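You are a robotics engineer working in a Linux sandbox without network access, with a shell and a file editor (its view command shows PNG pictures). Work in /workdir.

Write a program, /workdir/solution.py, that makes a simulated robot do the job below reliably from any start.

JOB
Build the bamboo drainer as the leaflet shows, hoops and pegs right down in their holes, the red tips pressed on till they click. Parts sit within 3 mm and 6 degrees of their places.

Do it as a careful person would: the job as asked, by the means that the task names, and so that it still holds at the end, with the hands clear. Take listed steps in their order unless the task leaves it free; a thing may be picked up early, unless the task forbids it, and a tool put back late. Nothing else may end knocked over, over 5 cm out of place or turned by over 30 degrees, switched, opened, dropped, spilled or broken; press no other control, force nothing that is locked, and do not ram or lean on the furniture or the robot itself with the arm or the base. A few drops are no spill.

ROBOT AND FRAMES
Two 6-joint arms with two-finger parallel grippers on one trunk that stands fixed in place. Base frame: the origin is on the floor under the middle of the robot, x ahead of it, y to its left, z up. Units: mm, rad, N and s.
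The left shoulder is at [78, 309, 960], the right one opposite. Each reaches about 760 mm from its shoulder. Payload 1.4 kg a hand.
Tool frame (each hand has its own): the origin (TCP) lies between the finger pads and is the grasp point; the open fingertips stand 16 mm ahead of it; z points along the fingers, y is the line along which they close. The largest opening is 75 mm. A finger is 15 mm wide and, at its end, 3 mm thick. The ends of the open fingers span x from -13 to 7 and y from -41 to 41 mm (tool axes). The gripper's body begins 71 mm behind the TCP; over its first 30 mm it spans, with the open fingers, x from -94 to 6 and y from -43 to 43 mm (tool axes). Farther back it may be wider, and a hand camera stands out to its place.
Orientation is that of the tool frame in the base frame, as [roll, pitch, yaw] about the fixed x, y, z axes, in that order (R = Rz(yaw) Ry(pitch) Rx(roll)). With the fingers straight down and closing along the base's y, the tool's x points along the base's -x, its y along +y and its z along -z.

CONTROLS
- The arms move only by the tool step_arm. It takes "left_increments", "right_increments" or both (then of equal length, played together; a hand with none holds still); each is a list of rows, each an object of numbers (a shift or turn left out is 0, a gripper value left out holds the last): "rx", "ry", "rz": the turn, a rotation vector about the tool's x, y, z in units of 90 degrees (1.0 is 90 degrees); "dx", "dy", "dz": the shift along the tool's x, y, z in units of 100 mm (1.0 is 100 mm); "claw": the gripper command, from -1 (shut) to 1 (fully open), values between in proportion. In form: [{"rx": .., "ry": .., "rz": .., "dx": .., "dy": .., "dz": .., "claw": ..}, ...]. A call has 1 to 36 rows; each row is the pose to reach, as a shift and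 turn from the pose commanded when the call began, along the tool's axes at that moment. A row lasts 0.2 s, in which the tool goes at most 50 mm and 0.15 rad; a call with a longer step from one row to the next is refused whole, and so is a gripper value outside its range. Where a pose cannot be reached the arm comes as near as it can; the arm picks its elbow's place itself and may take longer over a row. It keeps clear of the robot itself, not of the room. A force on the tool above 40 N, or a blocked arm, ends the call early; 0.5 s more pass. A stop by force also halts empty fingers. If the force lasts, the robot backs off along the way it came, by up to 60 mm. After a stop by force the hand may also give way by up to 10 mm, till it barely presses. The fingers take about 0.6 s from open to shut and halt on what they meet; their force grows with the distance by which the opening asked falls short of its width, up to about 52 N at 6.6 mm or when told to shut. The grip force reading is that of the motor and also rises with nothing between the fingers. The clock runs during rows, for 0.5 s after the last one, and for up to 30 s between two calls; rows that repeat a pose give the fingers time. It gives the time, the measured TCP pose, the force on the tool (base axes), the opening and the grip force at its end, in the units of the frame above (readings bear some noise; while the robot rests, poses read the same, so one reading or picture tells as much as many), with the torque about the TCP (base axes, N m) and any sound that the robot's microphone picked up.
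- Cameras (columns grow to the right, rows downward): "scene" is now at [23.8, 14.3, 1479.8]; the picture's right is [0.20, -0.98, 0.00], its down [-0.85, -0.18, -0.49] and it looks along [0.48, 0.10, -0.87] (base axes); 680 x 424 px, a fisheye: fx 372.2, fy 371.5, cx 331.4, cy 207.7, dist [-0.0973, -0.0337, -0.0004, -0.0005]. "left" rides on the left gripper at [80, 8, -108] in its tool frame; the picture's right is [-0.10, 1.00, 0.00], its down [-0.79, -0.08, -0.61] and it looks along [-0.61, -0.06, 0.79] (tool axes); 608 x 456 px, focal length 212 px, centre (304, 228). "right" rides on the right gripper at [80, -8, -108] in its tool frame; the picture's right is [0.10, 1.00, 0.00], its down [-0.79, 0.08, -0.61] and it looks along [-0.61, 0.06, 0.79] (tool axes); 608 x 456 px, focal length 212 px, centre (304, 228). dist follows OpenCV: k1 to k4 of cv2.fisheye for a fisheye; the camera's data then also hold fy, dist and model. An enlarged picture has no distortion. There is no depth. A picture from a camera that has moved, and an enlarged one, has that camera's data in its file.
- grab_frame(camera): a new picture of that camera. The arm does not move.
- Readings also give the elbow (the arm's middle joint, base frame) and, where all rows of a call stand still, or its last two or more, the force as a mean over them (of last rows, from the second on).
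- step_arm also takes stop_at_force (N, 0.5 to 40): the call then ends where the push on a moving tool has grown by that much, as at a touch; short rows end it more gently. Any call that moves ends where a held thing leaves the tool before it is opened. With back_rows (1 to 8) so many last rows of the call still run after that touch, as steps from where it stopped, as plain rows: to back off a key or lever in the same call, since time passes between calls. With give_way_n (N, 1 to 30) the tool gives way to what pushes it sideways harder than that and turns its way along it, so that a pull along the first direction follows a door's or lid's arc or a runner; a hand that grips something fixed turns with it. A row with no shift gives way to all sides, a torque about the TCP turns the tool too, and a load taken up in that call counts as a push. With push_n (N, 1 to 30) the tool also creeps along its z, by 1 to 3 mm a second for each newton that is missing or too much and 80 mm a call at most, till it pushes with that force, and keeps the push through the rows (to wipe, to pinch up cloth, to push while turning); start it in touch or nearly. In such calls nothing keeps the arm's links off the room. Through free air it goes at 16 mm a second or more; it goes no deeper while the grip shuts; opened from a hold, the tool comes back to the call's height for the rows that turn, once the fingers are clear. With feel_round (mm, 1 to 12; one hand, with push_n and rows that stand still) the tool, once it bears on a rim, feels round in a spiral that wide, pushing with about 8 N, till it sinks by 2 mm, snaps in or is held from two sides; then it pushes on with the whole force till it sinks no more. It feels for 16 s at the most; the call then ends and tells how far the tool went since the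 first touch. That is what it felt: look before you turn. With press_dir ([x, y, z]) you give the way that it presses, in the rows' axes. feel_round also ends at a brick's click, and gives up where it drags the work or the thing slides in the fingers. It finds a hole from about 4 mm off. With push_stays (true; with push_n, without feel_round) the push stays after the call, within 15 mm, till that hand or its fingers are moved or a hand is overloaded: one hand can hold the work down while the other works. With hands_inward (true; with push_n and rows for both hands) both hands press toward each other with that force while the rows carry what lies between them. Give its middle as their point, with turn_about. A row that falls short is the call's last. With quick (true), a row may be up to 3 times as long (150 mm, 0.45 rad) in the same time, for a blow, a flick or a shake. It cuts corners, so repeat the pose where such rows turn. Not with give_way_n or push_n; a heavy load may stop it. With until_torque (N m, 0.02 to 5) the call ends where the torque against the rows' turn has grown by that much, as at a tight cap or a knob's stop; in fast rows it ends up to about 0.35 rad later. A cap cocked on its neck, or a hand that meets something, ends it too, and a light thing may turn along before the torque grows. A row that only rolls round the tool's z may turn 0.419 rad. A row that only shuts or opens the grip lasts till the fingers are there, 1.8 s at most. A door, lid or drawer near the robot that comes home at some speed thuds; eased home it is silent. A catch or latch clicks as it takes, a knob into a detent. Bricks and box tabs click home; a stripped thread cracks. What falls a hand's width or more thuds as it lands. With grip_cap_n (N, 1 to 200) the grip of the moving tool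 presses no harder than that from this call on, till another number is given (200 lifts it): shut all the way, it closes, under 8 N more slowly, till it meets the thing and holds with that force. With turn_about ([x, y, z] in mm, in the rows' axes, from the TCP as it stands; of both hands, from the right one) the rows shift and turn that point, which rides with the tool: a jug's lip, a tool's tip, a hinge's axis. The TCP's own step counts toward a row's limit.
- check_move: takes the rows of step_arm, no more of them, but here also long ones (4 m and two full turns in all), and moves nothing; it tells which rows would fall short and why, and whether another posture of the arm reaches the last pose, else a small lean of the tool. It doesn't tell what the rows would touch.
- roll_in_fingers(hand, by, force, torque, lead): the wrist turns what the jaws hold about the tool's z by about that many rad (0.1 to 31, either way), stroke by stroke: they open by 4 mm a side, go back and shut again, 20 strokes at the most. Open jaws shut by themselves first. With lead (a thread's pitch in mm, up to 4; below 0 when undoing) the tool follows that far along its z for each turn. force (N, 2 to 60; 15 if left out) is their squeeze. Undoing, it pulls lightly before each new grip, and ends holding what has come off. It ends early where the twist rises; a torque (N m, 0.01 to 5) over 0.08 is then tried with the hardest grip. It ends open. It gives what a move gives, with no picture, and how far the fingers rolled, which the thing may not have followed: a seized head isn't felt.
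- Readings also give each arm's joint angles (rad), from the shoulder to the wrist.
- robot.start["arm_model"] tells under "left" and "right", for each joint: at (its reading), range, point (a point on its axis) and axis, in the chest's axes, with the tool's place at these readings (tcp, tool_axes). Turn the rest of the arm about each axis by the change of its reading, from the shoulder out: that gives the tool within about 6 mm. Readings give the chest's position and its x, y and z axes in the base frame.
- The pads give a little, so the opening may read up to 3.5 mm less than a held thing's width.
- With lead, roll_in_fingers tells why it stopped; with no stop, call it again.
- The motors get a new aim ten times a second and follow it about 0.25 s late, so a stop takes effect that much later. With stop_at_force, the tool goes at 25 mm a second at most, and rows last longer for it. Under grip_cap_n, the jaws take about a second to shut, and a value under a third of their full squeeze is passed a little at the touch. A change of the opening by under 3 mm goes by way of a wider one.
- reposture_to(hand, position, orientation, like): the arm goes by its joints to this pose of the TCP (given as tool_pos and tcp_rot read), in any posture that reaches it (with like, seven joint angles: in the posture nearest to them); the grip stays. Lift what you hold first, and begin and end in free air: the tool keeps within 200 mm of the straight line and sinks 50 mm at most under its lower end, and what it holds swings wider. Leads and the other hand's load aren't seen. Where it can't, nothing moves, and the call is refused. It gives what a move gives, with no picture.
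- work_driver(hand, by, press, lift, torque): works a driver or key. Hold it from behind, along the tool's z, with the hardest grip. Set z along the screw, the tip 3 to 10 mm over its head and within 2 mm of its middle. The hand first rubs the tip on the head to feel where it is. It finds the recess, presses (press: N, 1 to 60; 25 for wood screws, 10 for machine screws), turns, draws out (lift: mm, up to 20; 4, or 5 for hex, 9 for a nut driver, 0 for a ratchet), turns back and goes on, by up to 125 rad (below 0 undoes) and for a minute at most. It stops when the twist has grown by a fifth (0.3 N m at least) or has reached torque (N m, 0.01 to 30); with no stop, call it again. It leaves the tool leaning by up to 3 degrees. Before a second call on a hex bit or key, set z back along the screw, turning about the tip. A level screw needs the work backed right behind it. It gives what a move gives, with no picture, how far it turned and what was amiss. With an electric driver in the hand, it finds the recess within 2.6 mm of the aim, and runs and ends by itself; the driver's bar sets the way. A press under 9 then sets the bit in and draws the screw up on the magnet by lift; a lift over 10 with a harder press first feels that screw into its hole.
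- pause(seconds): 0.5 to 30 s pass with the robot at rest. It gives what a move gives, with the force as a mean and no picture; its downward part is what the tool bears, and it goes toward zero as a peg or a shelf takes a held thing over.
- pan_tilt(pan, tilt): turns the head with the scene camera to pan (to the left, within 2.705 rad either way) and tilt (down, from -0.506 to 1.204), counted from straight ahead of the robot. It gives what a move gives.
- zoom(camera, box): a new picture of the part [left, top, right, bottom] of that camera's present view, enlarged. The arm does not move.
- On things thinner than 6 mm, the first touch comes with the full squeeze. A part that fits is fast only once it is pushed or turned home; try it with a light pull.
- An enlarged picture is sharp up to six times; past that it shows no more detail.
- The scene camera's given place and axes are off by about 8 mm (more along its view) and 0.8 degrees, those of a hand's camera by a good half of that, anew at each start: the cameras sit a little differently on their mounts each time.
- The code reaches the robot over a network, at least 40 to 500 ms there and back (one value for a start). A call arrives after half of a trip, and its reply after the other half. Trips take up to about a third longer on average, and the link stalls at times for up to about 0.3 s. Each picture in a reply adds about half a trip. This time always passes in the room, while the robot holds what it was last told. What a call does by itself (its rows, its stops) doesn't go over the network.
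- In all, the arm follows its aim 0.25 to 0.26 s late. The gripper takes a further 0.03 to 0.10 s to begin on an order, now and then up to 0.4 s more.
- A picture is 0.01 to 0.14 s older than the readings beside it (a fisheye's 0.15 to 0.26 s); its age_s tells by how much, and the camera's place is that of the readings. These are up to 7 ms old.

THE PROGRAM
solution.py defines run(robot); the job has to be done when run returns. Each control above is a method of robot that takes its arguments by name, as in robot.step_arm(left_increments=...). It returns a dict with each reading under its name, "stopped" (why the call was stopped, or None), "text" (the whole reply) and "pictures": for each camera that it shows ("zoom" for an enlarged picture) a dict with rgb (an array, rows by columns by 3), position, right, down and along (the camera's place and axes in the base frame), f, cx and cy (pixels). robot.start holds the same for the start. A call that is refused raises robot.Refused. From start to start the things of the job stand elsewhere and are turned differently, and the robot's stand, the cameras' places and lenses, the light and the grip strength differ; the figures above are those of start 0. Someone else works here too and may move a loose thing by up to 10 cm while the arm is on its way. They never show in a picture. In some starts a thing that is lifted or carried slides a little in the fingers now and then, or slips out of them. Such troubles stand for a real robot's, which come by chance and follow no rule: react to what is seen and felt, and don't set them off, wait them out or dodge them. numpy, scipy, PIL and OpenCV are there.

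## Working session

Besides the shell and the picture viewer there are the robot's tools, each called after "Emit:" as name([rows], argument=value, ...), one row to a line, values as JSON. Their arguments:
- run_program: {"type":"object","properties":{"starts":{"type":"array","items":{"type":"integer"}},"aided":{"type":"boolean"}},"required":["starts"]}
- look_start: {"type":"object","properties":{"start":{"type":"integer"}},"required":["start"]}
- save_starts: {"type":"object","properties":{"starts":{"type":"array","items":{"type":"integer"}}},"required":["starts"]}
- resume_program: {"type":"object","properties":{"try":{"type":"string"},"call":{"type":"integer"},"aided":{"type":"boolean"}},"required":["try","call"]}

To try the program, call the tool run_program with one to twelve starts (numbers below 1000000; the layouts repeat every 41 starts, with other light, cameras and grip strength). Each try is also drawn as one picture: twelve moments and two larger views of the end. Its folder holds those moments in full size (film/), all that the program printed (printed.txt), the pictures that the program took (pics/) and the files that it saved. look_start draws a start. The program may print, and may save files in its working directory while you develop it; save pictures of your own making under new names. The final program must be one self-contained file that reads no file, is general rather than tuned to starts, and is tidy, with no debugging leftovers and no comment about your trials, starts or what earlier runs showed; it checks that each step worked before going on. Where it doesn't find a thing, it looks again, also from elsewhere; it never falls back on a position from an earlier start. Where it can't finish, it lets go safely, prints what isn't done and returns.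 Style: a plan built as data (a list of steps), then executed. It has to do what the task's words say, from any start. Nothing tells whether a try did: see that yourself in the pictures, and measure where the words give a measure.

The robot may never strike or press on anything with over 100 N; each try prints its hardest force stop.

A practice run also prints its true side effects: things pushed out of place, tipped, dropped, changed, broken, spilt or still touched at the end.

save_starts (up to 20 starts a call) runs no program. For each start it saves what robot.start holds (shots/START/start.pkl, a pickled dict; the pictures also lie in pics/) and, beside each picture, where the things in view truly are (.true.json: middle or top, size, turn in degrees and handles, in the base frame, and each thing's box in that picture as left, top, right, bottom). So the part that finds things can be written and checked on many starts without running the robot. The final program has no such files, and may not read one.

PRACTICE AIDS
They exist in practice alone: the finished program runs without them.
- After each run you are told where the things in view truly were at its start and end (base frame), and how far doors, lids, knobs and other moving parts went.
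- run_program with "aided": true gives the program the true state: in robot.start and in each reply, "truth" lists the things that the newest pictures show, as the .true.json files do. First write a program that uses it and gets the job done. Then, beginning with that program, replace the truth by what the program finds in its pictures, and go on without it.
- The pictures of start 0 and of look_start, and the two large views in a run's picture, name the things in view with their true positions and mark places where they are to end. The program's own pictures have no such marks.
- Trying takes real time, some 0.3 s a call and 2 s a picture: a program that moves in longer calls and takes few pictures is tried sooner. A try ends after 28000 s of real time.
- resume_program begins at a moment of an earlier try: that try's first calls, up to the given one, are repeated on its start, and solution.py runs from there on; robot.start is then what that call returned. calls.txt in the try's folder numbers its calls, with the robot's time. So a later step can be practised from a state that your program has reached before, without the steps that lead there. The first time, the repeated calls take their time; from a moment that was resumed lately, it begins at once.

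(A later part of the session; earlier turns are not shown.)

```bash
cd /workdir; cat dev/skills.py
```

```text
# ---------------------------------------------------------------- handling a part

HOVER, FIRST_DIP = 7.0, 7.0    # how far over its mouth a part is aimed, and how far it is first let down into it
GIVE = 1.0                     # how much lower than it is a part reads when it rests on something
LAST_STRETCH = 7.0             # only this near its seat is a part pushed hard
ASIDES = (0, 0, 1.5, -1.5, 0, 1.5j, -1.5j, 3.0, -3.0, 0)    # along the line of sight and across it
SLIDES = (0.0, 5.0, 10.0, 15.0, 20.0, 25.0)                 # how far a part may have slid down in the fingers
LEAST_SUPPORT = 0.5
SEATED, DROPPED_IN = 1.5, 4.0  # how high a part may look and count as right down: if pressed in, if loose


class Track:
    """The pose of some solids as the hand's camera makes it out, and the nudges that are still likely."""

    def __init__(self, solids, T, spread, pivot, swell=0.08):
        self.solids, self.T, self.spread, self.pivot, self.swell = solids, T, spread, pivot, swell

    def fit(self, view, others, drift, carrier=np.eye(4)):
        likely = joined(self.spread, own_axes(self.T, drift))
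        return align(view, Body(self.solids, carrier @ self.T), others, likely, self.pivot, swell=self.swell)

    def accept(self, fit, carrier=np.eye(4)):
        self.T, self.spread = inv(carrier) @ fit.T, fit.spread


class Handler:
    """Takes one part with one arm, at the tool's pose grasp, and brings it to another place."""

    def __init__(self, arm, bench, part, grasp):
        self.arm, self.bench, self.part, self.kind = arm, bench, part, part.kind
        self.origin, self.grasp, self.held = part.place, grasp, None
        self.niches = [part.place] if part.holder else []
        arm.sounds = []

    # -- looking

    def watch(self, thing, spot):
        """Begins to follow a thing with the hand's camera; spot is the point that matters."""
        likely = doubt((4, 4, 2), (0.5, 0.5, 1.5) if stands(thing.T) else 3.0)
        self.track = Track(thing.whole(), thing.T, own_axes(thing.T, likely), carry(inv(thing.T), spot))
        self.thing, self.included, self.anchor = thing, [thing] + thing.contents, thing.T
        self.looked_from, self.bias = self.arm.tool, np.zeros(3)

    def narrow_to(self, place):
        """Goes on with just what the part goes into: another part, or else the base's ring and empty holes."""
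        host = next(iter(self.thing.parts_at(place.pose)), None)
        if host:
            spot = carry(inv(host.T) @ self.anchor, self.track.pivot)
            self.track = Track(host.kind.solids, self.as_seen(host.T), doubt((1.5, 1.5, 1.0), (0.7, 0.7, 0.1)), spot)
            self.thing, self.anchor = host, host.T
        else:
            feet = np.vstack([[0, 0, 0]] + [carry(part.pose, part.kind.feet) for part in self.thing.contents])
            self.track.solids = [RING] + [mouth for mouth in MOUTHS
                                          if np.linalg.norm((feet - mouth.middle)[:, :2], axis=1).min() > 5]
        self.included = [self.thing]

    def as_seen(self, T):
        """A pose of the bench, where the hand's camera has it."""
        return self.track.T @ inv(self.anchor) @ T

    def surroundings(self, but=()):
        return [body.at(self.as_seen(body.T)) for body in self.bench.bodies(but)] + self.arm.in_the_way()

    def carried(self):
        return [Body(self.kind.solids, self.arm.tool @ self.held.T)] if self.held else []

    def look(self, reach, needed=True):
        """Takes a picture of the held part and so far round the spot, and brings both up to date."""
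        points = [carry(self.track.T, around([self.track.pivot], reach))]
        view = self.arm.view(np.vstack(points + [body.balls()[:, :3] for body in self.carried()]), 10.0)
        if self.held:
            self.look_at_held(view)
        moved = np.linalg.norm(gap(self.looked_from, self.arm.tool) * [1, 1, 1, 200, 200, 200])
        drift = doubt(0.6 + min(0.02 * moved, 1.5), 0.1 + min(0.002 * moved, 0.3))
        fit = self.track.fit(view, self.surroundings(self.included) + self.carried(), drift)
        if fit.support >= LEAST_SUPPORT:
            self.track.accept(fit)
            self.looked_from = self.arm.tool
        elif needed or fit.count >= 60:
            raise Trouble(f'the hand does not see the {self.thing.kind.name} where it was')
        return view

    def look_at_held(self, view=None):
        """Brings the held part's pose up to date.  That it has slid is believed of a close picture only."""
        points = self.carried()[0].balls()[:, :3]
        close = view or self.arm.view(np.vstack([points, points - SLIDES[-2] * UP]), 12.0)
        tool, others = self.arm.tool, self.surroundings()
        fit = self.held.fit(close, others, doubt((0.2, 0.1, 0.2), (0.1, 0.2, 0.1)), tool)
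        if fit.count < 12:
            return
        slid = [self.held.fit(close, others, doubt((3, 0.5, 3), (1.5, 6, 2)), shifted(tool, -slide * UP))
                for slide in SLIDES]
        merits = [other.support - 0.003 * slide for other, slide in zip(slid, SLIDES)]
        if max(merits) > fit.support + 0.06 or fit.support < LEAST_SUPPORT:
            if view:
                return self.look_at_held()
            fit = slid[np.argmax(merits)]
        if fit.support < LEAST_SUPPORT:
            raise Trouble(f'the hand does not see the {self.kind.name} between its fingers')
        self.held.accept(fit, tool)

    def seen_in_place(self, view, seat):
        """The part's pose on the bench, taking it that its lower end is in line with its seat; or None."""
        fit = align(view, Body(self.kind.solids, self.as_seen(seat)), self.surroundings([self.part]),
                    doubt((0.3, 0.3, 3.0), (1.5, 1.5, 2.0)), self.kind.travel / 2 * UP, swell=0.3)
        return self.anchor @ inv(self.track.T) @ fit.T if fit.support >= LEAST_SUPPORT and fit.count >= 20 else None

    # -- taking

    def grips_it(self):
        return -4.0 < self.arm.opening - self.kind.width < 2.0

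    def approach(self, site):
        """Brings the open hand to the part, looking at it on the way."""
        arm, kind, part, tool = self.arm, self.kind, self.part, self.grasp
        way, reach = site.empty_way(tool), kind.height / 2 + (50 if part.holder else 15)
        arm.travel(arm.reach(way[-1]), site.ceiling - 5, opening=opening_for(kind))
        self.watch(part.holder or part, part.middle)
        self.look(reach, needed=False)
        rise = way[-1, 2, 3] - way[3, 2, 3]
        for height in (rise / 2, 0.0) if rise > 60 else (0.0,):
            way = site.empty_way(self.as_seen(tool))[:2:-1]
            arm.go(way[(way[:, 2, 3] > way[-1, 2, 3] + height - 1) & (way[:, 2, 3] < arm.tool[2, 3] + 6)])
            self.look(reach)

    def take(self):
        arm, kind, part, tool = self.arm, self.kind, self.part, self.grasp
        site, grip_point = self.bench.site(arm, part, part.place), kind.in_fingers * UP
        try:
            self.approach(site)
        except Trouble:
            found = None if part.holder else self.bench.search(part, [part.middle[:2]], 130.0, arm)
            if found is not None:
                part.put(found)
            raise
        arm.settle(backed(self.as_seen(tool)), grip_point, np.array([2.0, 2.0, 2.5, 0.03, 0.03, 0.03]))
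        arm.go(site.empty_way(self.as_seen(tool))[2::-1], 10.0)
        lies_low = part.middle[2] < site.floor + 8.0
        arm.settle(shifted(self.as_seen(tool), -2.0 * lies_low * UP), grip_point,
                   np.array([1.2, 1.2, 1.5, 0.02, 0.02, 0.02]), 3 if lies_low else 5)
        arm.set_opening(0.0, grip_cap_n=kind.squeeze)
        if not self.grips_it():
            raise Trouble(f'the fingers closed to {arm.opening:.0f} mm on the {kind.name}')
        held, meant = inv(arm.tool) @ self.as_seen(part.T), inv(tool) @ part.T
        pivot = carry(inv(meant), grip_point)
        self.held = Track(kind.solids, shifted(meant, (carry(held, pivot) - grip_point) * [1, 0, 1]),
                          own_axes(meant, doubt((1.5, 0.8, 1.5), (1.0, 1.5, 1.0))), pivot, swell=0.3)
        self.way_out = site.loaded_way(self.as_seen(tool))
        self.bench.lift(part)
        arm.go(self.way_out[1:4], 6.0)
        arm.go(self.way_out[3:])
        self.look_at_held()

    # -- delivering

    def deliver(self, place):
        arm, board = self.arm, place.holder or self.bench.base
        site = self.bench.site(arm, self.part, place)
        tool = cheapest_placing(site, inv(self.held.T))
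        if tool is None:
            raise Trouble(f'the {self.kind.name} cannot be brought to its place as it is held')
        seat, way = tool @ self.held.T, site.loaded_way(tool)
        arm.travel(arm.reach(way[-1]), site.ceiling - 5, self.load())
        self.watch(board, seat[:3, 3] + site.depth * UP)
        if place.holder:
            self.fit_in(site, seat, Place(inv(board.T) @ seat, board))
        else:
            self.set_down(way)
            self.release(Place(seat, None))

    def set_down(self, way):
        """Goes down this way, which leads up, till the part rests."""
        self.arm.go(way[:0:-1])
        self.arm.settle(shifted(way[0], -2.0 * UP), self.held.T[:3, 3], np.array([2, 2, 1.5, 0.03, 0.03, 0.03]), 3)

    def fit_in(self, site, seat, place):
        arm, kind = self.arm, self.kind
        self.look(90.0, needed=False)
        for height in kind.travel + np.array([45.0, 18.0]):
            way = site.loaded_way(self.goal(seat, 0.0))[::-1]
            rise, now = (way @ self.held.T)[:, 2, 3] - self.as_seen(seat)[2, 3], self.offset(seat)[2]
            if now > height + 12:
                arm.go(way[(rise > height - 6) & (rise < now + 6)])
                self.look(70.0)
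        if place.holder is self.bench.base:
            self.narrow_to(place)
        self.niches.append(place)
        arm.sounds = []
        for aside in ASIDES:
            correction = self.enter(seat, aside)
            if any(self.press(seat, least) and self.is_home(seat) for least in sorted(set(kind.push))):
                return self.let_go(seat, place)
            self.bias = self.bias + correction
            rise = np.linspace(0, kind.travel + HOVER + 3 - self.offset(seat)[2], 6)[1:]
            arm.go(shifted(arm.tool, np.outer(rise, UP)), 6.0)
        raise Trouble(f'the {kind.name} does not go into its place')

    def load(self):
        return placed(self.kind.solids, self.held.T) if self.held else []

    def goal(self, seat, height):
        """The tool's pose at which the held part is so far over its seat."""
        return shifted(self.as_seen(seat), self.bias + height * UP) @ inv(self.held.T)

    def offset(self, seat):
        """The nudge from the seat to the held part."""
        return gap(shifted(self.as_seen(seat), self.bias), self.arm.tool @ self.held.T)

    def enter(self, seat, aside):
        """Aims the part's lower end at the mouth of its place, or so far aside, and feels for the way in.

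        Pictures leave some doubt along the line of sight.  If the part stays on the edge, its height there
        settles that: gives the shift of the aim that follows from it."""
        arm, kind, foot = self.arm, self.kind, self.held.T[:3, 3]
        tolerance = np.array([0.8, 0.8, 2.0, 0.015, 0.015, 0.01 if len(kind.feet) > 1 else 0.04])
        for _ in range(4):
            arm.settle(self.goal(seat, kind.travel + HOVER), foot, tolerance)
            self.look(30.0, needed=False)
            if (np.abs(self.offset(seat) / tolerance)[[0, 1, 3, 4, 5]] < 2.5).all():
                break
        sight = unit(seat[:3, 3] + kind.travel * UP - arm.model.camera(arm.q)[:3, 3])
        aside = aside * (unit(sight[:2]) @ [1, 1j])
        seat = shifted(seat, [aside.real, aside.imag, 0.0])
        arm.settle(self.goal(seat, kind.travel + 3.0), foot, tolerance, 4)
        arm.spiral(self.goal(seat, kind.travel - FIRST_DIP), foot, kind.feel)
        height = self.offset(seat)[2] - kind.travel + GIVE
        return sight * sight[2] / (sight[2] ** 2 + 0.15) * height * (-4.5 < height < 15.0)

    def clicked(self):
        at_seat = self.kind is TIP and self.niches
        return bool(at_seat) and any('snap' in sound or 'click' in sound for sound in self.arm.sounds)

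    def press(self, seat, least):
        """Lets the part down, pushing harder where it sticks, and eases off again; whether it got down."""
        arm, foot, most = self.arm, self.held.T[:3, 3], self.kind.push[1]
        lag, force, left = arm.aim - arm.q, 0.0, self.offset(seat)[2]
        stretch = NUB_LENGTH + 1.0 if self.kind is TIP else LAST_STRETCH
        for _ in range(40):
            if self.clicked() or left < -ASTRAY or np.linalg.norm(self.offset(seat)[:2]) > ASTRAY:
                break
            try:
                arm.bear(arm.reach(self.goal(seat, left - max(3.0, left / 3))), lag, foot, force)
            except Trouble:
                if not self.grips_it():
                    raise
                break
            before, left = left, self.offset(seat)[2]
            lag = lag + 0.4 * (arm.reach(self.goal(seat, left)) - arm.q)
            if before - left < 1.0:
                if force >= (least if left < 1.0 else most if left < stretch else 3.0):
                    break
                force += 3.0
        arm.bear(arm.reach(self.goal(seat, self.offset(seat)[2])), arm.sag + arm.heading * FRICTION / 2, foot, 0.0)
        return self.clicked() if self.kind is TIP else left < stretch

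    def is_down(self, found, seat, allowance=0.0):
        return found[2, 3] < seat[2, 3] + (SEATED if self.kind.push[0] else DROPPED_IN) + allowance

    def is_home(self, seat):
        self.arm.settle(self.goal(seat, self.offset(seat)[2] - 1.0), self.kind.in_fingers * UP,
                        np.array([1.0, 1.0, 3.0, 0.03, 0.03, 0.03]), 3)
        if self.kind is TIP:
            return True
        found = self.seen_in_place(self.look(30.0, needed=False), seat)
        return self.is_down(shifted(seat, self.offset(seat)[:3]) if found is None else found, seat)

    def let_go(self, seat, place):
        """Leaves the part in its seat and makes sure that it stays there; of a tip, its click has told that."""
        arm, part, board = self.arm, self.part, place.holder
        self.release(place)
        if part.is_fitted:
            return
        self.track.pivot = carry(inv(self.anchor), part.middle)
        found = self.seen_in_place(self.look(self.kind.height / 2 + 15, needed=False), seat)
        if found is None or not self.is_down(found, seat, 1.0):
            arm.rise(part.middle[2] + self.kind.height / 2 + 2 * HEADROOM)
            self.watch(board, part.middle)
            found = self.seen_in_place(self.look(90.0, needed=False), seat)
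        part.is_fitted = found is None or self.is_down(found, seat, 1.0)
        if found is None:
            self.bench.lose(part, part.middle, self.niches)
            raise Trouble(f'the hand does not see the {self.kind.name} in its place')
        if not part.is_fitted:
            part.put(inv(board.T) @ found, board)
            raise Trouble(f'the {self.kind.name} has not stayed right down')

    # -- leaving off

    def release(self, place):
        self.arm.set_opening(opening_for(self.kind))
        self.held = self.bench.lifted = None
        self.part.put(*place)
        self.part.is_fitted = self.clicked()
        self.arm.go(backed(self.arm.tool, np.linspace(10.0, BACK_OFF, 3)), 10.0)

    def retreat(self):
        """Takes the hand up and out of the scene camera's way, with the part if it still has it."""
        arm = self.arm
        if self.held and self.clicked():
            self.release(self.niches[-1])
        if self.held and not self.grips_it():
            self.held = None
            self.bench.lose(self.part, arm.tool[:3, 3], self.niches)
        if not self.held and arm.opening < self.kind.width + FINGER_ROOM:
            arm.set_opening(opening_for(self.kind))
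            if lowest(fingers(arm.opening), arm.tool) < self.bench.ceiling() - HEADROOM:
                arm.go(backed(arm.tool, [BACK_OFF]), 10.0)
        arm.park(self.bench.ceiling(), self.load())

    def put_back(self):
        """Returns the part to where it was taken: by sight, or failing that, the way it came."""
        try:
            self.deliver(self.origin)
        except Trouble:
            self.retreat()
        if self.held:
            self.arm.travel(self.arm.reach(self.way_out[-1]), self.bench.ceiling(), self.load())
            self.set_down(self.way_out)
            self.release(Place(None, None))
            self.bench.lose(self.part, self.way_out[0, :3, 3], self.niches)

    def leave_off(self):
        self.retreat()
        if self.held:
            self.put_back()
            self.retreat()
```

```bash
cd /workdir; cat dev/job.py; cat dev/arm.py
```

```text
# ---------------------------------------------------------------- the job

TRIES = 8
LOOKOUTS = ((300, 150), (440, 150), (440, 400), (300, 400))    # ahead of the chest and out to the arm's side


def make_plan(base, arms):
    """The leaflet's steps in its order; within one, the place farthest from the arm comes first."""
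    def far_first(step):
        root = arms[step.number > 5].model.root
        return step.number, -np.linalg.norm((carry(base, step.spot) - root)[:2])

    return sorted(LEAFLET, key=far_first)


def insist(action, *arguments):
    """Does something, anew as long as it goes wrong; the last trouble is passed on."""
    for _ in range(TRIES - 1):
        try:
            return action(*arguments)
        except Trouble as trouble:
            print(f'Once more: {trouble}.')
    return action(*arguments)


def look_around(bench, arms, thing):
    """Looks from above, with the hands' cameras, for a thing that the scene camera does not show."""
    ceiling = bench.ceiling()
    for arm in arms:
        for ahead, aside in LOOKOUTS:
            if thing.pose is None:
                spot = bench.chest[:2] + (ahead, aside * np.sign(arm.rest[0]))
                outward = unit(spot - arm.model.root[:2])
                arm.travel(arm.reach(aimed([*spot, ceiling + 40.0], np.arctan2(*outward[::-1]), 0.2)), ceiling)
                thing.put(bench.search(thing, [spot + 110.0 * outward], 170.0, arm))
        arm.park(ceiling)


def handler_for(bench, arms, parts, place):
    """A handler for the handiest of the parts, by the nearest arm that can bring it to the place; or None."""
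    for arm in sorted(arms, key=lambda arm: abs(arm.model.root[1] - parts[0].middle[1])):
        found = cheapest_grasp([bench.site(arm, part, part.place) for part in parts], bench.site(arm, parts[0], place))
        if found:
            return Handler(arm, bench, parts[found[0]], found[1])
    return None


def choose(bench, arms, kind, goal):
    """A handler for a part of that kind, and where it is to go: to the goal, or to a stopover on its way there.
    First comes a part that is in its place but not yet home, then one that has tumbled."""
    candidates = goal.holder.parts_at(goal.pose, kind) or [
        part for part in bench.parts if part.kind is kind and part.holder is not bench.base]
    if all((part.holder or part).pose is None for part in candidates):
        look_around(bench, arms, candidates[0].holder or candidates[0])
    parts = [part for part in candidates if (part.holder or part).pose is not None]
    if not parts:
        raise Trouble(f'the {kind.name} is nowhere to be seen')
    for group in [part for part in parts if not stands(part.T)], [part for part in parts if stands(part.T)]:
        handler = group and handler_for(bench, arms, group, goal)
        if handler:
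            return handler, goal
    for part in parts:
        for stopover in bench.stopovers(part):
            if any(cheapest_grasp([bench.site(arm, part, stopover)], bench.site(arm, part, goal)) for arm in arms):
                handler = handler_for(bench, arms, [part], stopover)
                if handler:
                    return handler, stopover
    raise Trouble(f'neither hand can bring the {kind.name} to its place')


def move(bench, handler, place):
    """Takes the part to the place.  However that goes, the hand ends empty and out of the way."""
    try:
        handler.take()
        handler.deliver(place)
    except Trouble as trouble:
        insist(handler.retreat)
        if not handler.held:
            raise
        print(f'Once more: {trouble}.')
        bench.review()
        handler.deliver(place)
    finally:
        insist(handler.leave_off)


def carry_out(bench, arms, step):
    """Gets a part home in the step's place."""
    goal = Place(frame(None, step.spot), bench.base)

    def is_done():
        return any(part.is_fitted for part in bench.base.parts_at(goal.pose, step.kind))

    if not is_done():
        bench.review()
    if not is_done():
        move(bench, *choose(bench, arms, step.kind, goal))
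    if not is_done():
        raise Trouble(f'the {step.kind.name} has been set down to be taken in another way')


def run(robot):
    to_do = list(LEAFLET)
    try:
        arms = [Arm(robot, side) for side in ('left', 'right')]
        for arm in arms:
            insist(arm.park, lowest(fingers(FULL_OPENING), arm.tool) - HEADROOM)
        bench = insist(Bench, robot)
        insist(bench.review)
        for arm in arms:
            insist(calibrate, arm, bench)
        for step in make_plan(bench.base.T, arms):
            insist(carry_out, bench, arms, step)
            to_do.remove(step)
        print('The drainer is built.')
    except (Trouble, robot.Refused) as trouble:
        print(f'Stopped: {trouble}.')
    for step in to_do:
        print(f'Not done: step {step.number}, a {step.kind.name}.')


# ---------------------------------------------------------------- one arm

# Per joint: about how far (rad) it lags its aim through friction, and how stiff it is (N mm / rad).
FRICTION = np.radians([0.13, 0.7, 0.3, 0.27, 0.27, 0.22])
STIFFNESS = np.array([80e3, 80e3, 80e3, 10e3, 10e3, 10e3])
SLACK = 2.5 * FRICTION    # no joint that is held back is driven harder than by so much more lag
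# The usual errors of the told kinematics: joint zeros, joint gains, the root's pose and the camera's.
ERROR_SIZES = np.r_[[0.035] * 6, [0.01] * 6, 8.0, 8.0, 8.0, 0.006, 0.006, 0.02, [3.0] * 3, [0.01] * 3]
FIX_NOISE = np.array([0.8, 0.8, 0.8, 0.003, 0.003, 0.003])
HAND_PICTURE = (608, 456)


def read_pose(reply, side):
    return frame(Rotation.from_euler('xyz', reply[side + '_tcp_rot']).as_matrix(), reply[side + '_tool_pos'])


class Model:
    """Where an arm's camera and fingers truly are at the joint angles that it reads."""

    def __init__(self, start, side):
        self.told = Chain(start['arm_model'][side], np.array(start['chest position']))
        self.root = self.told.root
        self.told_mount = inv(read_pose(start, side)) @ told_pose(start['pictures'][side])
        self.mount = self.told_mount
        self.shell = PALM + [camera_housing(self.mount)]
        self.fixes = []
        self.assume(np.zeros(len(ERROR_SIZES)))

    def assume(self, errors):
        self.errors = errors
        self.zeros, self.gains, root, mount = np.split(errors * ERROR_SIZES, 4)
        self.footing = nudged(frame(None, self.root), root) @ frame(None, -self.root)
        self.wrist_mount = nudged(self.mount, mount)

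    def camera(self, q):
        return self.footing @ self.told.forward(q * (1 + self.gains) + self.zeros) @ self.wrist_mount

    def forward(self, q):
        return self.camera(q) @ inv(self.mount)

    def inverse(self, T):
        true = self.told.inverse(inv(self.footing) @ T @ self.mount @ inv(self.wrist_mount))
        return (true - self.zeros) / (1 + self.gains)

    def margin(self, q):
        return np.minimum(self.told.margin(q), self.told.margin(q * (1 + self.gains) + self.zeros) + 0.03)

    def jacobian(self, q, point):
        """How the tool's point moves and turns with each joint."""
        T = self.forward(q + np.vstack([np.zeros(6), 1e-4 * np.eye(6)])) @ frame(None, point)
        return np.array([gap(T[0], moved) for moved in T[1:]]).T / 1e-4

    def learn(self, q, camera):
        """Takes in that the camera was seen to be at this pose at these angles."""
        self.fixes.append((q, camera))
        angles = np.array([fix[0] for fix in self.fixes])

        def misfit(errors):
            self.assume(errors)
            misses = [gap(T, fix[1]) / FIX_NOISE for T, fix in zip(self.camera(angles), self.fixes)]
            return np.r_[np.ravel(misses), errors]

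        self.assume(least_squares(misfit, self.errors, loss='soft_l1', f_scale=2.0).x)


class Arm:
    """Moves one arm by its joints' aims, making up for their friction and softness."""

    def __init__(self, robot, side):
        self.robot, self.side, self.model = robot, side, Model(robot.start, side)
        self.sounds = []
        self.read(robot.start)
        self.aim, self.heading, self.sag = self.q, np.zeros(6), np.zeros(6)
        self.rest = np.array([0.8 if side == 'left' else -0.8, -0.25, -0.15, -0.2, 0.0, 0.0])

    def read(self, reply):
        self.reply, self.opening = reply, reply[self.side + '_opening']
        self.q = self.model.told.inverse(read_pose(reply, self.side))
        self.sounds += [str(reply['heard'])] if reply.get('heard') else []

    @property
    def tool(self):
        return self.model.forward(self.q)

    @property
    def strain(self):
        """How far the joints lag their aims, apart from friction.  In free air that is their sag."""
        return self.aim - self.q - self.heading * FRICTION

    def drive(self, aims, opening=None, **options):
        """Sends the motors to these aims, one a row."""
        told = self.model.told
        aims = np.clip(aims, told.low + 0.003, told.high - 0.003)
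        for first in range(0, len(aims), 36):
            some, rows = aims[first:first + 36], []
            for D in inv(told.forward(self.aim)) @ told.forward(some):
                step = np.r_[D[:3, 3] / 100, rotvec(D[:3, :3]) / (np.pi / 2)]
                rows.append(dict(zip(('dx', 'dy', 'dz', 'rx', 'ry', 'rz'), step.tolist())))
                if opening is not None:
                    rows[-1]['claw'] = float(2 * opening / FULL_OPENING - 1)
            try:
                self.read(self.robot.step_arm(**{self.side + '_increments': rows}, **options))
            except self.robot.Refused as refusal:
                raise Trouble(f'a move of the {self.side} arm was refused: {refusal}') from refusal
            self.aim = some[-1]
            if self.reply['stopped']:
                self.aim, self.heading = self.q, np.zeros(6)
                raise Trouble(self.reply['stopped'].split(';')[0])

    def paced(self, way, pace):
        """Joint angles along the way, easing in and out, at most pace (mm) apart at the tool."""
        way = np.vstack([a + np.outer(np.arange(6) / 6, b - a) for a, b in zip(way, way[1:])] + [way[-1]])
        T = self.model.told.forward(way)
        steps = np.array([gap(a, b) for a, b in zip(T, T[1:])])
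        done = np.r_[0, np.cumsum(np.maximum(np.linalg.norm(steps[:, :3], axis=1),
                                             np.linalg.norm(steps[:, 3:], axis=1) * 350) + 1e-9)]
        t = np.linspace(0, 1, 2 + int(1.5 * done[-1] / pace))[1:]
        return np.array([np.interp(t * t * (3 - 2 * t) * done[-1], done, angles) for angles in way.T]).T

    def follow(self, way, pace=30.0, opening=None, boost=0.0):
        """Goes through these joint angles."""
        strain = np.clip(self.strain, self.sag - SLACK, self.sag + SLACK)
        last, aims = self.q, []
        for q in self.paced(np.vstack([self.q, way]), pace):
            self.heading = np.clip(self.heading + (q - last) / 3e-4, -1, 1)
            aims.append(q + strain + self.heading * FRICTION * (1 + boost))
            last = q
        self.drive(self.paced(np.array([self.aim, aims[0]]), 40.0)[:-1].tolist() + aims + aims[-1:], opening)

    def reach(self, poses):
        q = self.model.inverse(poses)
        if self.model.margin(q).min() < 0:
            raise Trouble(f'the {self.side} arm does not reach that far')
        return q

    def go(self, poses, pace=20.0):
        """Takes the tool through these poses, to one in free air."""
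        if len(poses):
            self.follow(self.reach(poses), pace)
            self.sag = self.strain

    def settle(self, goal, point, tolerance, tries=5):
        """Creeps till the tool's point is where goal has it, by the wrist and elbow where they can do it."""
        asked, before = np.zeros(6), self.q
        for _ in range(tries):
            miss = gap(self.tool @ frame(None, point), goal @ frame(None, point)) / tolerance
            if np.abs(miss).max() < 1:
                return True
            J = self.model.jacobian(self.q, point) / tolerance[:, None]
            for joints in ([3, 4, 5], [2, 3, 4, 5], [1, 2, 3, 4, 5], [0, 2, 3, 4, 5], [0, 1, 2, 3, 4, 5]):
                part, change = J[:, joints], np.zeros(6)
                change[joints] = np.linalg.solve(part.T @ part + 400 * np.eye(len(joints)), part.T @ miss)
                if np.abs(miss - J @ change).max() < 0.7:
                    break
            change[np.abs(J * change).max(0) < 0.15] = 0
            stuck = (asked * change > 0) & ((self.q - before) * asked < 0.35 * asked ** 2)
            asked, before = change, self.q
            self.follow(self.q + 0.8 * change, 8.0, boost=0.25 * stuck)
        return False

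    def spiral(self, goal, point, radius):
        """Goes down to the goal while the tool's point circles out to that radius and back, feeling for a way in."""
        t = np.linspace(0, 1, 73)[1:, None]
        turn = 12 * np.pi * t
        circles = radius * np.minimum(t / 0.85, (1 - t) / 0.15) * np.c_[np.cos(turn), np.sin(turn), 0 * t]
        way = self.q + np.minimum(7 * t, 0.7 + 0.3 * t) * (self.reach(goal) - self.q)
        way[:, 2:5] += circles @ np.linalg.pinv(self.model.jacobian(self.q, point)[:3, 2:5], 0.1).T
        self.follow(way, 3.0)

    def bear(self, q, lag, point, force):
        """Aims at these angles and so far beyond that the tool's point presses down with that force."""
        aim = q + lag - force * self.model.jacobian(q, point)[2] / STIFFNESS
        self.drive(self.paced(np.array([self.aim, aim]), 12.0))

    def travel(self, goal, ceiling, load=(), opening=None):
        """Goes to these joint angles, keeping the hand and its load above the ceiling on the way."""
        way = self.q + np.outer(np.linspace(0, 1, 13)[1:], goal - self.q)
        solids = self.model.shell + fingers(FULL_OPENING) + list(load)
        for _ in range(25):
            way[:-1, 1] -= 0.02 * (lowest(solids, self.model.forward(way[:-1])) < ceiling)
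        self.follow(way, 36.0, opening)
        self.sag = self.strain

    def rise(self, ceiling, load=()):
        """Goes straight up till the hand and its load are above the ceiling."""
        rise = ceiling - lowest(self.model.shell + fingers(self.opening) + list(load), self.tool)
        if rise > 0:
            way = column(self.model, self.tool, self.tool[:3, 3], rise + 5.0)
            self.go(way[:max(1, np.argmin(np.r_[self.model.margin(self.model.inverse(way)) >= 0, False]))], 12.0)

    def park(self, ceiling, load=()):
        self.rise(ceiling, load)
        self.travel(self.rest, ceiling, load)

    def set_opening(self, opening, **options):
        self.drive([self.aim] * 4, opening, **options)

    def view(self, points, margin):
        """An enlarged picture of the points from the hand's camera."""
        seen = around(carry(inv(self.model.camera(self.q)), points), margin)
        pixels = seen[:, :2] / np.maximum(seen[:, 2:], 20.0) / HAND_VIEW * HAND_PICTURE / 2 + np.divide(HAND_PICTURE, 2)
        picture = enlarged(self.robot, self.side, pixels, HAND_PICTURE, HAND_PICTURE)
        self.q = self.model.told.inverse(told_pose(picture) @ inv(self.model.told_mount))
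        return View(picture, self.model.camera(self.q))

    def in_the_way(self):
        """The fingers, as they hide or shade things before the hand's camera."""
        return [Body(fingers(self.opening - np.clip(self.opening - 8.0, -0.8, 4.0), self.opening + 1.0), self.tool)]
```

```bash
cd /workdir; cat dev/survey.py; cat dev/planner.py
```

```text
# ---------------------------------------------------------------- finding things

class Trouble(Exception):
    """A step did not go as it should."""


# A colour's range of (r - g) / (r + g) and of (g - b) / (g + b).
TINTS = {'red': ((0.27, 1.0), (-0.3, 0.4)), 'grey': ((-0.1, 0.1), (-0.12, 0.13)),
         'bamboo': ((0.07, 0.33), (0.2, 0.6))}
TABLE_GUESS = 220.0    # about how far the table lies under the shoulders
HEAD_POSES = ((0.0, 0.8), (0.25, 0.9), (-0.25, 0.9))    # pan and tilt
SHARP_ENOUGH = 1150.0  # focal length (px)
ASTRAY = 10.0          # so far beside or under its seat a part has missed it
SEARCH_AREAS, SEARCH_REACH = ((470, 330), (470, -330), (470, 0)), 240.0    # ahead of the chest and to its left


def around(points, margin):
    """The points, each shifted by the margin along every axis, both ways."""
    return (np.asarray(points, float)[:, None] + margin * np.vstack([np.eye(3), -np.eye(3)])).reshape(-1, 3)


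def base_from_holes(view, level):
    """The pose of the bare base, lying about level at about that height, from the pattern of its holes."""
    spots = dark_spots(view)
    on_board = view.on_level(spots[:, :2], level)
    area = spots[:, 2] * (np.linalg.norm(on_board - view.T[:3, 3], axis=1) / view.f) ** 2
    keep = (area > 6) & (area < 130)
    if keep.sum() < 8:
        return None
    pixels, seen, pattern = spots[keep, :2], on_board[keep] @ [1, 1j, 0], HOLES @ [1, 1j, 0]
    guesses = []
    for a, b in ((0, 7), (1, 6), (6, 11), (7, 9), (8, 11), (9, 10)):
        turn = (seen[:, None] - seen) / (pattern[a] - pattern[b])
        for i, j in np.argwhere(np.abs(np.abs(turn) - 1) < 0.25):
            middle = seen[i] - turn[i, j] * pattern[a]
            miss = np.abs((middle + turn[i, j] * pattern)[:, None] - seen)
            guesses.append((np.minimum(miss.min(1), 14).sum(), miss.argmin(1), miss.min(1) < 12,
                            upright([middle.real, middle.imag, level], np.angle(turn[i, j]))))
    for _, nearest, found, T in sorted(guesses, key=lambda guess: guess[0])[:6]:
        for tolerance in (6.0, 3.0, 1.5, 1.0):
            if found.sum() < 5:
                break
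            nudge = least_squares(lambda x: (view.project(carry(nudged(T, x), HOLES[found]))
                                             - pixels[nearest[found]]).ravel(), np.zeros(6), loss='soft_l1').x
            T = nudged(T, nudge)
            miss = np.linalg.norm(view.project(carry(T, HOLES))[:, None] - pixels, axis=2)
            nearest, found = miss.argmin(1), miss.min(1) < tolerance
        if found.sum() >= 9 and T[2, 2] > 0.95:
            return T
    return None


def tint_masks(view):
    light, red, yellow = cv2.split(view.tones)
    green = light + (yellow - red) / 3
    shares = np.dstack([red / (2 * green + red + 6), yellow / (2 * green - yellow + 6)])
    return {name: cv2.dilate(cv2.inRange(shares, *zip(*ranges)), np.ones((5, 5), np.uint8)) > 0
            for name, ranges in TINTS.items()}


def edge_maps(view, count=12):
    """For each of so many directions, how clearly an edge lies across it at or beside each pixel."""
    across, down = (cv2.Sobel(view.tones, cv2.CV_32F, *order) / 8 for order in ((1, 0), (0, 1)))
    whole, faint = (across ** 2 + down ** 2).sum(2), 1.5 * FAINT_EDGE * (view.tones[..., 0] + 12)
    parts = [((np.cos(angle) * across + np.sin(angle) * down) ** 2).sum(2) for angle in np.arange(count) * np.pi / count]
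    return np.array([cv2.dilate(((part / (whole + 1e-6)) ** 6 * part / (part + faint ** 2)).astype(np.float32),
                                np.ones((3, 3), np.uint8)) for part in parts])


def likely_poses(view, solids, probes, spots, attitudes, known):
    """For each set of attitudes, the few poses, each one of them at one of the spots, at which the picture best
    shows the solids' outline and the probes' colours, apart from the known bodies.  Gives each with its rating."""
    free = ~view.covered(known)
    tints, edges = {name: mask & free for name, mask in tint_masks(view).items()}, edge_maps(view) * free

    def looked_up(points):
        return tuple(np.moveaxis(np.clip(view.project(points), 0, view.size - 1).astype(int), -1, 0)[::-1])

    def rated(T, many):
        near, misses, middle = spots, np.zeros(len(spots)), spots.mean(0)
        for tint, point in probes:
            misses += ~tints[tint][looked_up(carry(T, point) + near)]
            near, misses = near[misses <= len(probes) / 4], misses[misses <= len(probes) / 4]
        points, _, normals, _ = view.outline(Body(solids, shifted(T, middle)), apart=5.0)
        slant = np.round(np.arctan2(normals[:, 1], normals[:, 0]) * len(edges) / np.pi).astype(int) % len(edges)
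        for count, kept in ((24, 300), (120, 30)):
            some = np.linspace(0, len(points) - 1, min(len(points), count)).astype(int)
            rating = edges[(slant[some], *looked_up(points[some] - middle + near[:, None]))].sum(1) / max(len(some), 1)
            best = np.argsort(-rating)[:kept * many]
            near, rating = near[best], rating[best]
        return [(value, spot, T) for value, spot in zip(rating, near)]

    def few_best(poses):
        guesses, chosen = [guess for T in poses for guess in rated(T, 1 + 10 // len(poses))], []
        for value, spot, T in sorted(guesses, key=lambda guess: -guess[0]):
            if len(chosen) < 4 and all(np.linalg.norm(spot - other) > 12 or T[:3, 2] @ U[:3, 2] < 0
                                       for _, other, U in chosen):
                chosen.append((value, spot, T))
        return [(value, shifted(T, spot)) for value, spot, T in chosen]

    return [few_best(poses) for poses in attitudes]


# A pose in the frame of the board that holds the part there, or in the bench's if it is loose.
Place = namedtuple('Place', 'pose holder')


class Thing:
    """Something on the table.  Its pose is given in its holder's frame, if it has a holder."""

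    def __init__(self, kind, pose=None, holder=None):
        self.kind, self.pose, self.holder, self.contents = kind, pose, None, []
        self.last_spots, self.niches = [], []    # if it is lost: where it was, and where it may have dropped in
        self.is_fitted = self.may_lie = False
        self.put(pose, holder)
        for part, *spot in kind.slots:
            Thing(part, upright(spot), self)

    def put(self, pose, holder=None):
        if self.holder:
            self.holder.contents.remove(self)
        self.pose, self.holder = pose, holder
        if holder:
            holder.contents.append(self)

    @property
    def T(self):
        return self.holder.T @ self.pose if self.holder else self.pose

    @property
    def place(self):
        return Place(self.pose, self.holder)

    @property
    def middle(self):
        return carry(self.T, self.kind.height / 2 * UP)

    def parts_at(self, pose, kind=None):
        """Those of its contents, or of one kind among them, that stand in line with the pose."""
        return [part for part in self.contents
                if kind in (None, part.kind) and np.linalg.norm((part.pose - pose)[:2, 3]) < ASTRAY]

    def attitudes(self):
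        """For each way in which it may rest on the level, its poses turned all round, 5 mm apart at its ends."""
        found = []
        for rest in [np.eye(4)] + list(self.kind.tumbles) * self.may_lie:
            radius = np.linalg.norm(Body(self.whole(), rest).balls()[:, :2], axis=1).max()
            turns = self.kind.turns if abs(rest[2, 2]) > 0.999 else 1
            step = 1.0 if turns == ROUND else 5.0 / max(radius, 20.0)
            found.append(upright([0, 0, 0], np.arange(0, 2 * np.pi / turns, step)) @ rest)
        return found

    def whole(self):
        """Its solids and those of its contents."""
        return self.kind.solids + [solid for part in self.contents for solid in placed(part.kind.solids, part.pose)]

    def probes(self):
        return [(self.kind.tint, point) for point in self.kind.probes] + [
            (part.kind.tint, carry(part.pose, point)) for part in self.contents for point in part.kind.probes]


class Bench:
    """The things on the table as the scene camera sees them.  It keeps still and fixes the frame of all poses."""

    def __init__(self, robot):
        self.robot, self.chest = robot, np.array(robot.start['chest position'])
        for pan, tilt in HEAD_POSES:
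            robot.pan_tilt(pan=pan, tilt=tilt)
            robot.pause(seconds=0.5)
            self.lens = robot.grab_frame(camera='scene')['pictures']['scene']
            self.camera, self.views = told_pose(self.lens), []
            self.base = Thing(BASE, self.find_bare_base())
            if self.base.pose is not None:
                break
        else:
            raise Trouble('the base is nowhere to be seen')
        self.table = self.base.T[2, 3] - BOARD_THICKNESS
        self.boards = [self.base] + [Thing(kind) for kind in PACKINGS]
        self.parts = [part for board in self.boards for part in board.contents] + [Thing(kind) for kind in LOOSE_PARTS]
        self.lifted = None

    @property
    def things(self):
        """What stands on its own."""
        return self.boards + [part for part in self.parts if not part.holder and part is not self.lifted]

    def view(self, points, margin):
        """An enlarged picture of the points; one taken since the last review serves if it is about as sharp."""
        lens, points = self.lens, around(points, margin)
        for view in self.views:
            pixels = view.project(points)
            if view.inside(pixels, -10).all() and (view.f > SHARP_ENOUGH or np.ptp(pixels, axis=0).max() > 400):
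                return view
        seen = carry(inv(self.camera), points)
        K = np.array([[lens['f'], 0, lens['cx']], [0, lens['fy'], lens['cy']], [0, 0, 1]])
        pixels = cv2.fisheye.distortPoints((seen[:, :2] / seen[:, 2:])[None], K, np.array(lens['dist'], float))[0]
        size = lens['rgb'].shape[1::-1]
        self.views.append(View(enlarged(self.robot, 'scene', pixels, size, (size[0], size[0])), self.camera))
        return self.views[-1]

    def find_bare_base(self):
        """The base's pose, or None.  Its level top corrects the camera's tilt."""
        level = self.chest[2] - TABLE_GUESS + BOARD_THICKNESS
        for ahead, aside in ((450, 0), (450, 250), (450, -250), (650, 0), (300, 0)):
            T = base_from_holes(self.view([[self.chest[0] + ahead, self.chest[1] + aside, level]], 290), level)
            self.views = []
            T = T if T is None else base_from_holes(self.view(carry(T, HOLES), 25), T[2, 3])
            self.views = []
            if T is not None:
                eye = frame(None, self.camera[:3, 3])
                levelling = nudged(eye, np.r_[0, 0, 0, np.cross(T[:3, 2], UP)]) @ inv(eye)
                self.camera, T = levelling @ self.camera, levelling @ T
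                return upright(T[:3, 3], yaw_of(T))
        return None

    def bodies(self, but=()):
        """What is known to stand on the table, piece by piece."""
        return [Body(piece.kind.solids, piece.T) for thing in self.things if thing.pose is not None
                for piece in [thing] + thing.contents if piece not in but]

    def sighting(self, thing, T, eye):
        """The pose near T at which the eye sees the thing, or None; and how much of the picture speaks for it."""
        body, is_level = Body(thing.whole(), T), abs(T[2, 2]) > 0.999
        likely = doubt((2.5, 2.5, 0.3), (0.05, 0.05, 2.0)) if is_level else doubt((2.5, 2.5, 1.0), 4.0)
        view = eye.view(body.balls()[:, :3], 15.0)
        fit = align(view, body, self.bodies([thing] + thing.contents) + eye.in_the_way(), own_axes(T, likely),
                    thing.kind.height / 2 * UP, tries=30 if is_level else 100)
        if fit.support < (0.7 if thing.kind.height else 0.55):
            return None, 0.0
        T = nudged(T, gap(T, fit.T) * [1, 1, 1, 0, 0, 1]) if is_level else fit.T
        return T, (fit.support - 0.5) * fit.count / view.f

    @staticmethod
    def in_the_way():
        return []

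    def ground(self, points):
        """The height of what lies under the points: the table, the base or a packing."""
        heights = np.full(len(points), self.table)
        for board in self.boards:
            if board.pose is not None:
                over = np.abs(carry(inv(board.T), points)[:, :2]) < board.kind.solids[0].corners[-1, :2]
                heights[over.all(1)] = board.T[2, 3]
        return heights

    def search(self, thing, middles, reach, eye):
        """The pose at which the eye sees the thing within reach of these points, or None."""
        kind, solids, line = thing.kind, thing.whole(), np.arange(-reach, reach, 2.5)
        known, guesses = self.bodies([thing] + thing.contents) + eye.in_the_way(), []
        for x, y in middles:
            view = eye.view([[x, y, self.table], [x, y, self.table + 80]], reach + 70)
            spots = np.stack(np.meshgrid(x + line, y + line, self.table), -1).reshape(-1, 3)
            spots[:, 2] = self.ground(spots) if kind.height else self.table - solids[0].corners[0, 2]
            guesses.append(likely_poses(view, solids, thing.probes(), spots, thing.attitudes(), known))
        sightings = [self.sighting(thing, T, eye) for rivals in zip(*guesses)
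                     for _, T in sorted(sum(rivals, []), key=lambda guess: -guess[0])[:4]]
        return max(sightings, key=lambda sighting: sighting[1], default=[None])[0]

    def find(self, thing):
        for pose, holder in thing.niches:
            is_open = holder.pose is not None and not holder.parts_at(pose, thing.kind)
            if is_open and self.sighting(thing, holder.T @ pose, self)[0] is not None:
                return thing.put(pose, holder)
        for middles, reach in ((thing.last_spots, 130.0), (self.chest[:2] + SEARCH_AREAS, SEARCH_REACH)):
            if thing.pose is None:
                thing.put(self.search(thing, middles, reach, self))
        if thing.pose is None and thing.last_spots and not thing.may_lie:
            thing.may_lie = True
            self.find(thing)

    def review(self):
        """Brings all poses up to date.  What is seen nowhere has the pose None."""
        self.views, things = [], [thing for thing in self.things if thing.probes()]
        for thing in things:
            if thing.pose is not None:
                thing.last_spots, thing.niches = [thing.middle[:2]], []
                thing.put(self.sighting(thing, thing.pose, self)[0])
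        for thing in things:
            if thing.pose is None:
                self.find(thing)
        if self.base.pose is None:
            raise Trouble('the base is nowhere to be seen')

    def lift(self, part):
        self.lifted, part.is_fitted = part, False
        part.put(None)

    def lose(self, part, spot, niches):
        """Takes in that the part has got away at that spot, perhaps into one of the niches."""
        self.lifted, part.last_spots, part.niches, part.may_lie = None, [spot[:2]], niches, True
        part.put(None)

    def site(self, arm, part, place):
        """The site for taking the part from that place, or for putting it there."""
        kind, (pose, holder) = part.kind, place
        T = holder.T @ pose if holder else pose
        pegs = holder.parts_at(pose) if holder and kind is TIP else []
        obstacles = [Body([RING], self.base.T)] + self.bodies(self.boards + pegs + [part])
        floor = self.ground(Body(kind.solids, T).balls()[:, :3]).max()
        return Site(arm.model, kind, T, kind.travel if holder else 0.0, obstacles, floor)

    def stopovers(self, part):
        """Places in which the part could be left for a while: empty slots, and clear spots on the boards."""
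        kind, others = part.kind, np.vstack([body.balls() for body in self.bodies(self.boards + [part])]
                                            + [Body([RING], self.base.T).balls()])
        boards = [board for board in self.boards if board.pose is not None]
        slots = [Place(upright(spot), board) for board in boards for owner, *spot in board.kind.slots
                 if owner.feet == kind.feet and owner.width == kind.width and not board.parts_at(upright(spot))]
        rests = [np.eye(4)] * (kind in LOOSE_PARTS) + [
            upright([0, 0, 0], yaw) @ kind.tumbles[0] for yaw in np.radians(np.arange(0, 360, 45))]
        grid = np.stack(np.meshgrid(*[np.linspace(-1, 1, 9)] * 2, 0.0), -1).reshape(-1, 3)
        places = slots
        for rest in rests:
            for board in sorted(boards, key=lambda board: np.linalg.norm(board.T[:3, 3] - part.middle)):
                poses = shifted(rest, carry(board.T, grid * board.kind.solids[0].corners[-1]))
                room = clearance(kind.solids, poses, others, 80.0)
                points = carry(inv(board.T) @ poses, Body(kind.solids, np.eye(4)).balls()[:, :3])
                edge = (board.kind.solids[0].corners[-1] - np.abs(points))[..., :2].min((1, 2))
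                merit = np.minimum(room, 3 * edge)
                places += [Place(poses[merit.argmax()], None)] * int(merit.max() > 25)
        return places

    def ceiling(self):
        """A height that is clear of everything on the table."""
        return highest(self.bodies()) + HEADROOM


# ---------------------------------------------------------------- choosing grasps

BACK_OFF = 30.0      # how far the open hand stands back along its fingers before and after a grasp
FINGER_ROOM = 9.0    # between each open finger and the part
HEADROOM = 18.0      # between what travels and the highest thing on the table
LEAST_MARGIN, LEAST_CLEARANCE, USUAL_ROOM_COST = 0.05, 2.5, 0.9
HAND_VIEW = np.array([304.0, 228.0]) / 212.0


def stands(T):
    return T[2, 2] > 0.95


def turnings(kind):
    return upright([0, 0, 0], 2 * np.pi * np.arange(kind.turns) / kind.turns)


def grips(kind, is_tumbled):
    """The tool poses, in the part's frame, at which it can be held, by turning and manner; and each manner's cost.
    A part that has tumbled may also be held from below, nearer the fingertips and, a hoop, by a leg."""
    if len(kind.feet) > 1:
        holds = [(0, kind.grips[0], 90, roll) for roll in range(-55, 56, 5)]
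        holds += [(y, kind.height - 28, 0, 0) for _, y, _ in kind.feet if is_tumbled]
    else:
        holds = [(0, z, heading, 0) for z in kind.grips for heading in range(0, 360 // kind.turns, 10)]
    aheads = [kind.in_fingers] + [9.0, 11.5, 14.0, 16.5] * is_tumbled
    y, z, *angles, ahead = np.array([(*hold, lean, ahead) for hold in holds for ahead in aheads
                                     for lean in range(-10, 191 if is_tumbled else 66, 5)], float).T
    heading, roll, lean = np.radians(angles)
    poses = aimed(np.c_[0 * y, y, z], heading, lean, roll) @ frame(None, -np.outer(ahead, UP))
    return turnings(kind)[:, None] @ poses, 0.05 * np.abs(z - kind.grips[0]) + 0.2 * (ahead - kind.in_fingers)


def backed(T, distance=BACK_OFF):
    return T @ frame(None, -np.multiply.outer(distance, UP))


def opening_for(kind):
    return min(FULL_OPENING, kind.width + 2 * FINGER_ROOM)


def column(model, T, pivot, rise, step=12.0):
    """Tool poses from T straight up; where the arm needs it they lean back about the pivot."""
    heights = np.linspace(0, rise, 2 + int(rise / step))
    across = unit(np.cross(T[:3, 3] - model.root, UP))
    tilts = nudged(frame(None, pivot), np.outer(np.radians(np.arange(0, 31)), np.r_[0, 0, 0, across]))
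    poses = shifted(tilts @ frame(None, -pivot) @ T, heights[:, None, None] * UP)
    good = model.margin(model.inverse(poses)) > LEAST_MARGIN
    least = np.maximum.accumulate(np.where(good.any(1), good.argmax(1), good.shape[1] - 1))
    return poses[np.arange(len(heights)), least]


class Site:
    """Where a part is taken or put: rates tool poses by reach, room and what the hand's camera sees."""

    def __init__(self, model, kind, T, depth, obstacles, floor):
        self.model, self.kind, self.T, self.depth, self.obstacles, self.floor = model, kind, T, depth, obstacles, floor
        self.ceiling = highest(obstacles + [Body(kind.solids, T)]) + HEADROOM
        self.balls = np.vstack([body.balls() for body in obstacles])
        self.balls = self.balls[np.linalg.norm(self.balls[:, :2] - T[:2, 3], axis=1) < 300]
        self.mouths = carry(T, kind.feet) + depth * UP

    def loaded_way(self, tool):
        """Tool poses from the part's seat up to where it clears everything."""
        rise = max(self.ceiling - lowest(self.kind.solids, self.T), self.depth + 30.0) + 6.0
        return column(self.model, tool, self.T[:3, 3], rise)

    def empty_way(self, tool):
        """Tool poses from the grasp, back along the fingers and up to where the hand clears everything."""
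        start = backed(tool)
        rise = max(self.ceiling - lowest(self.model.shell + fingers(FULL_OPENING), start), 20.0)
        return np.concatenate([backed(tool, np.array([0.0, 0.33, 0.67]) * BACK_OFF),
                               column(self.model, start, start[:3, 3], rise)])

    def rough_cost(self, tools):
        """A first rating of many poses; room_cost adds to it."""
        clear = shifted(tools, (self.depth + 12.0) * UP)
        margin = self.model.margin(self.model.inverse(np.stack([tools, clear, backed(tools)]))).min(0)
        good = (margin > LEAST_MARGIN) & (lowest(fingers(opening_for(self.kind)), tools) > self.floor - 0.5)
        cost = np.where(good, 0.1 / np.maximum(margin, LEAST_MARGIN), np.inf)
        cost += (np.arccos(np.clip(-tools[..., 2, 2], -1, 1)) / 0.8) ** 2
        for rise, weight in ((0.0, 12.0), (25.0, 4.0)):
            seen = carry(inv(shifted(clear, rise * UP) @ self.model.mount), self.mouths)
            aside = (np.abs(seen[..., :2]) / np.maximum(seen[..., 2:], 1.0) / HAND_VIEW).max(-1)
            cost += weight * np.clip(aside - 0.75, 0, 0.5).mean(-1)
        return cost

    def room_cost(self, tool, is_place):
        kind, shell = self.kind, self.model.shell
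        loaded, empty = self.loaded_way(tool), self.empty_way(tool)
        if self.model.margin(self.model.inverse(np.concatenate([loaded, empty]))).min() < LEAST_MARGIN:
            return np.inf
        shut, wide = fingers(kind.width), fingers(opening_for(kind))
        carried = loaded @ inv(tool) @ self.T
        room = min(clearance(shell + shut, loaded, self.balls).min(), clearance(shell + wide, empty, self.balls).min(),
                   clearance(fingers(kind.width, opening_for(kind)), tool[None], self.balls).min(),
                   clearance(shell, tool[None], Body(kind.solids, self.T).balls()).min(),
                   lowest(shell, tool) - self.floor - 5.0,
                   *clearance(kind.solids, carried[carried[:, 2, 3] > self.T[2, 3] + self.depth + 20.0], self.balls))
        if room < LEAST_CLEARANCE:
            return np.inf
        over = shifted(tool, (self.depth + 8.0) * UP) if is_place else backed(tool)
        eye = carry(over, self.model.mount[:3, 3])
        watched = np.vstack([self.mouths + rise * UP + [x, y, 0] for rise in (1, 12) for x, y in
                             ((0, 0), (5, 0), (-5, 0), (0, 5), (0, -5))])
        others = [body for body in self.obstacles if np.linalg.norm(body.T[:2, 3] - self.T[:2, 3]) > 10.0]
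        unseen = hidden(others + [Body(shut if is_place else wide, over)], eye, watched).mean()
        return 12.0 / room + (6.0 if is_place else 1.5) * unseen - USUAL_ROOM_COST


def cheapest_grasp(picks, place):
    """The best way from one of the sites picks to the site place: index of the site, both tool poses, cost."""
    sites = [place] + picks
    G, extra = grips(place.kind, not all(stands(site.T) for site in sites))
    tools = np.array([site.T @ G for site in sites])
    cost = np.array([site.rough_cost(poses) for site, poses in zip(sites, tools)])
    examined = np.zeros(cost.shape, bool)
    while True:
        total = cost[0].min(0) + cost[1:].min((0, 1)) + extra
        manner = total.argmin()
        if not np.isfinite(total[manner]):
            return None
        site, turn = np.unravel_index(cost[1:, :, manner].argmin(), cost[1:].shape[:2])
        ends = [(0, cost[0, :, manner].argmin(), manner), (site + 1, turn, manner)]
        waiting = [end for end in ends if not examined[end]]
        if not waiting:
            return site, tools[ends[1]], tools[ends[0]], total[manner]
        cost[waiting[0]] += sites[waiting[0][0]].room_cost(tools[waiting[0]], waiting[0][0] == 0)
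        examined[waiting[0]] = True


def cheapest_placing(place, grip):
    """The best tool pose at the site for a part that is already held so; None if there is none."""
    tools = place.T @ turnings(place.kind) @ grip
    cost = [rough + place.room_cost(tool, True) if np.isfinite(rough) else rough
            for tool, rough in zip(tools, place.rough_cost(tools))]
    return tools[np.argmin(cost)] if np.isfinite(min(cost)) else None
```

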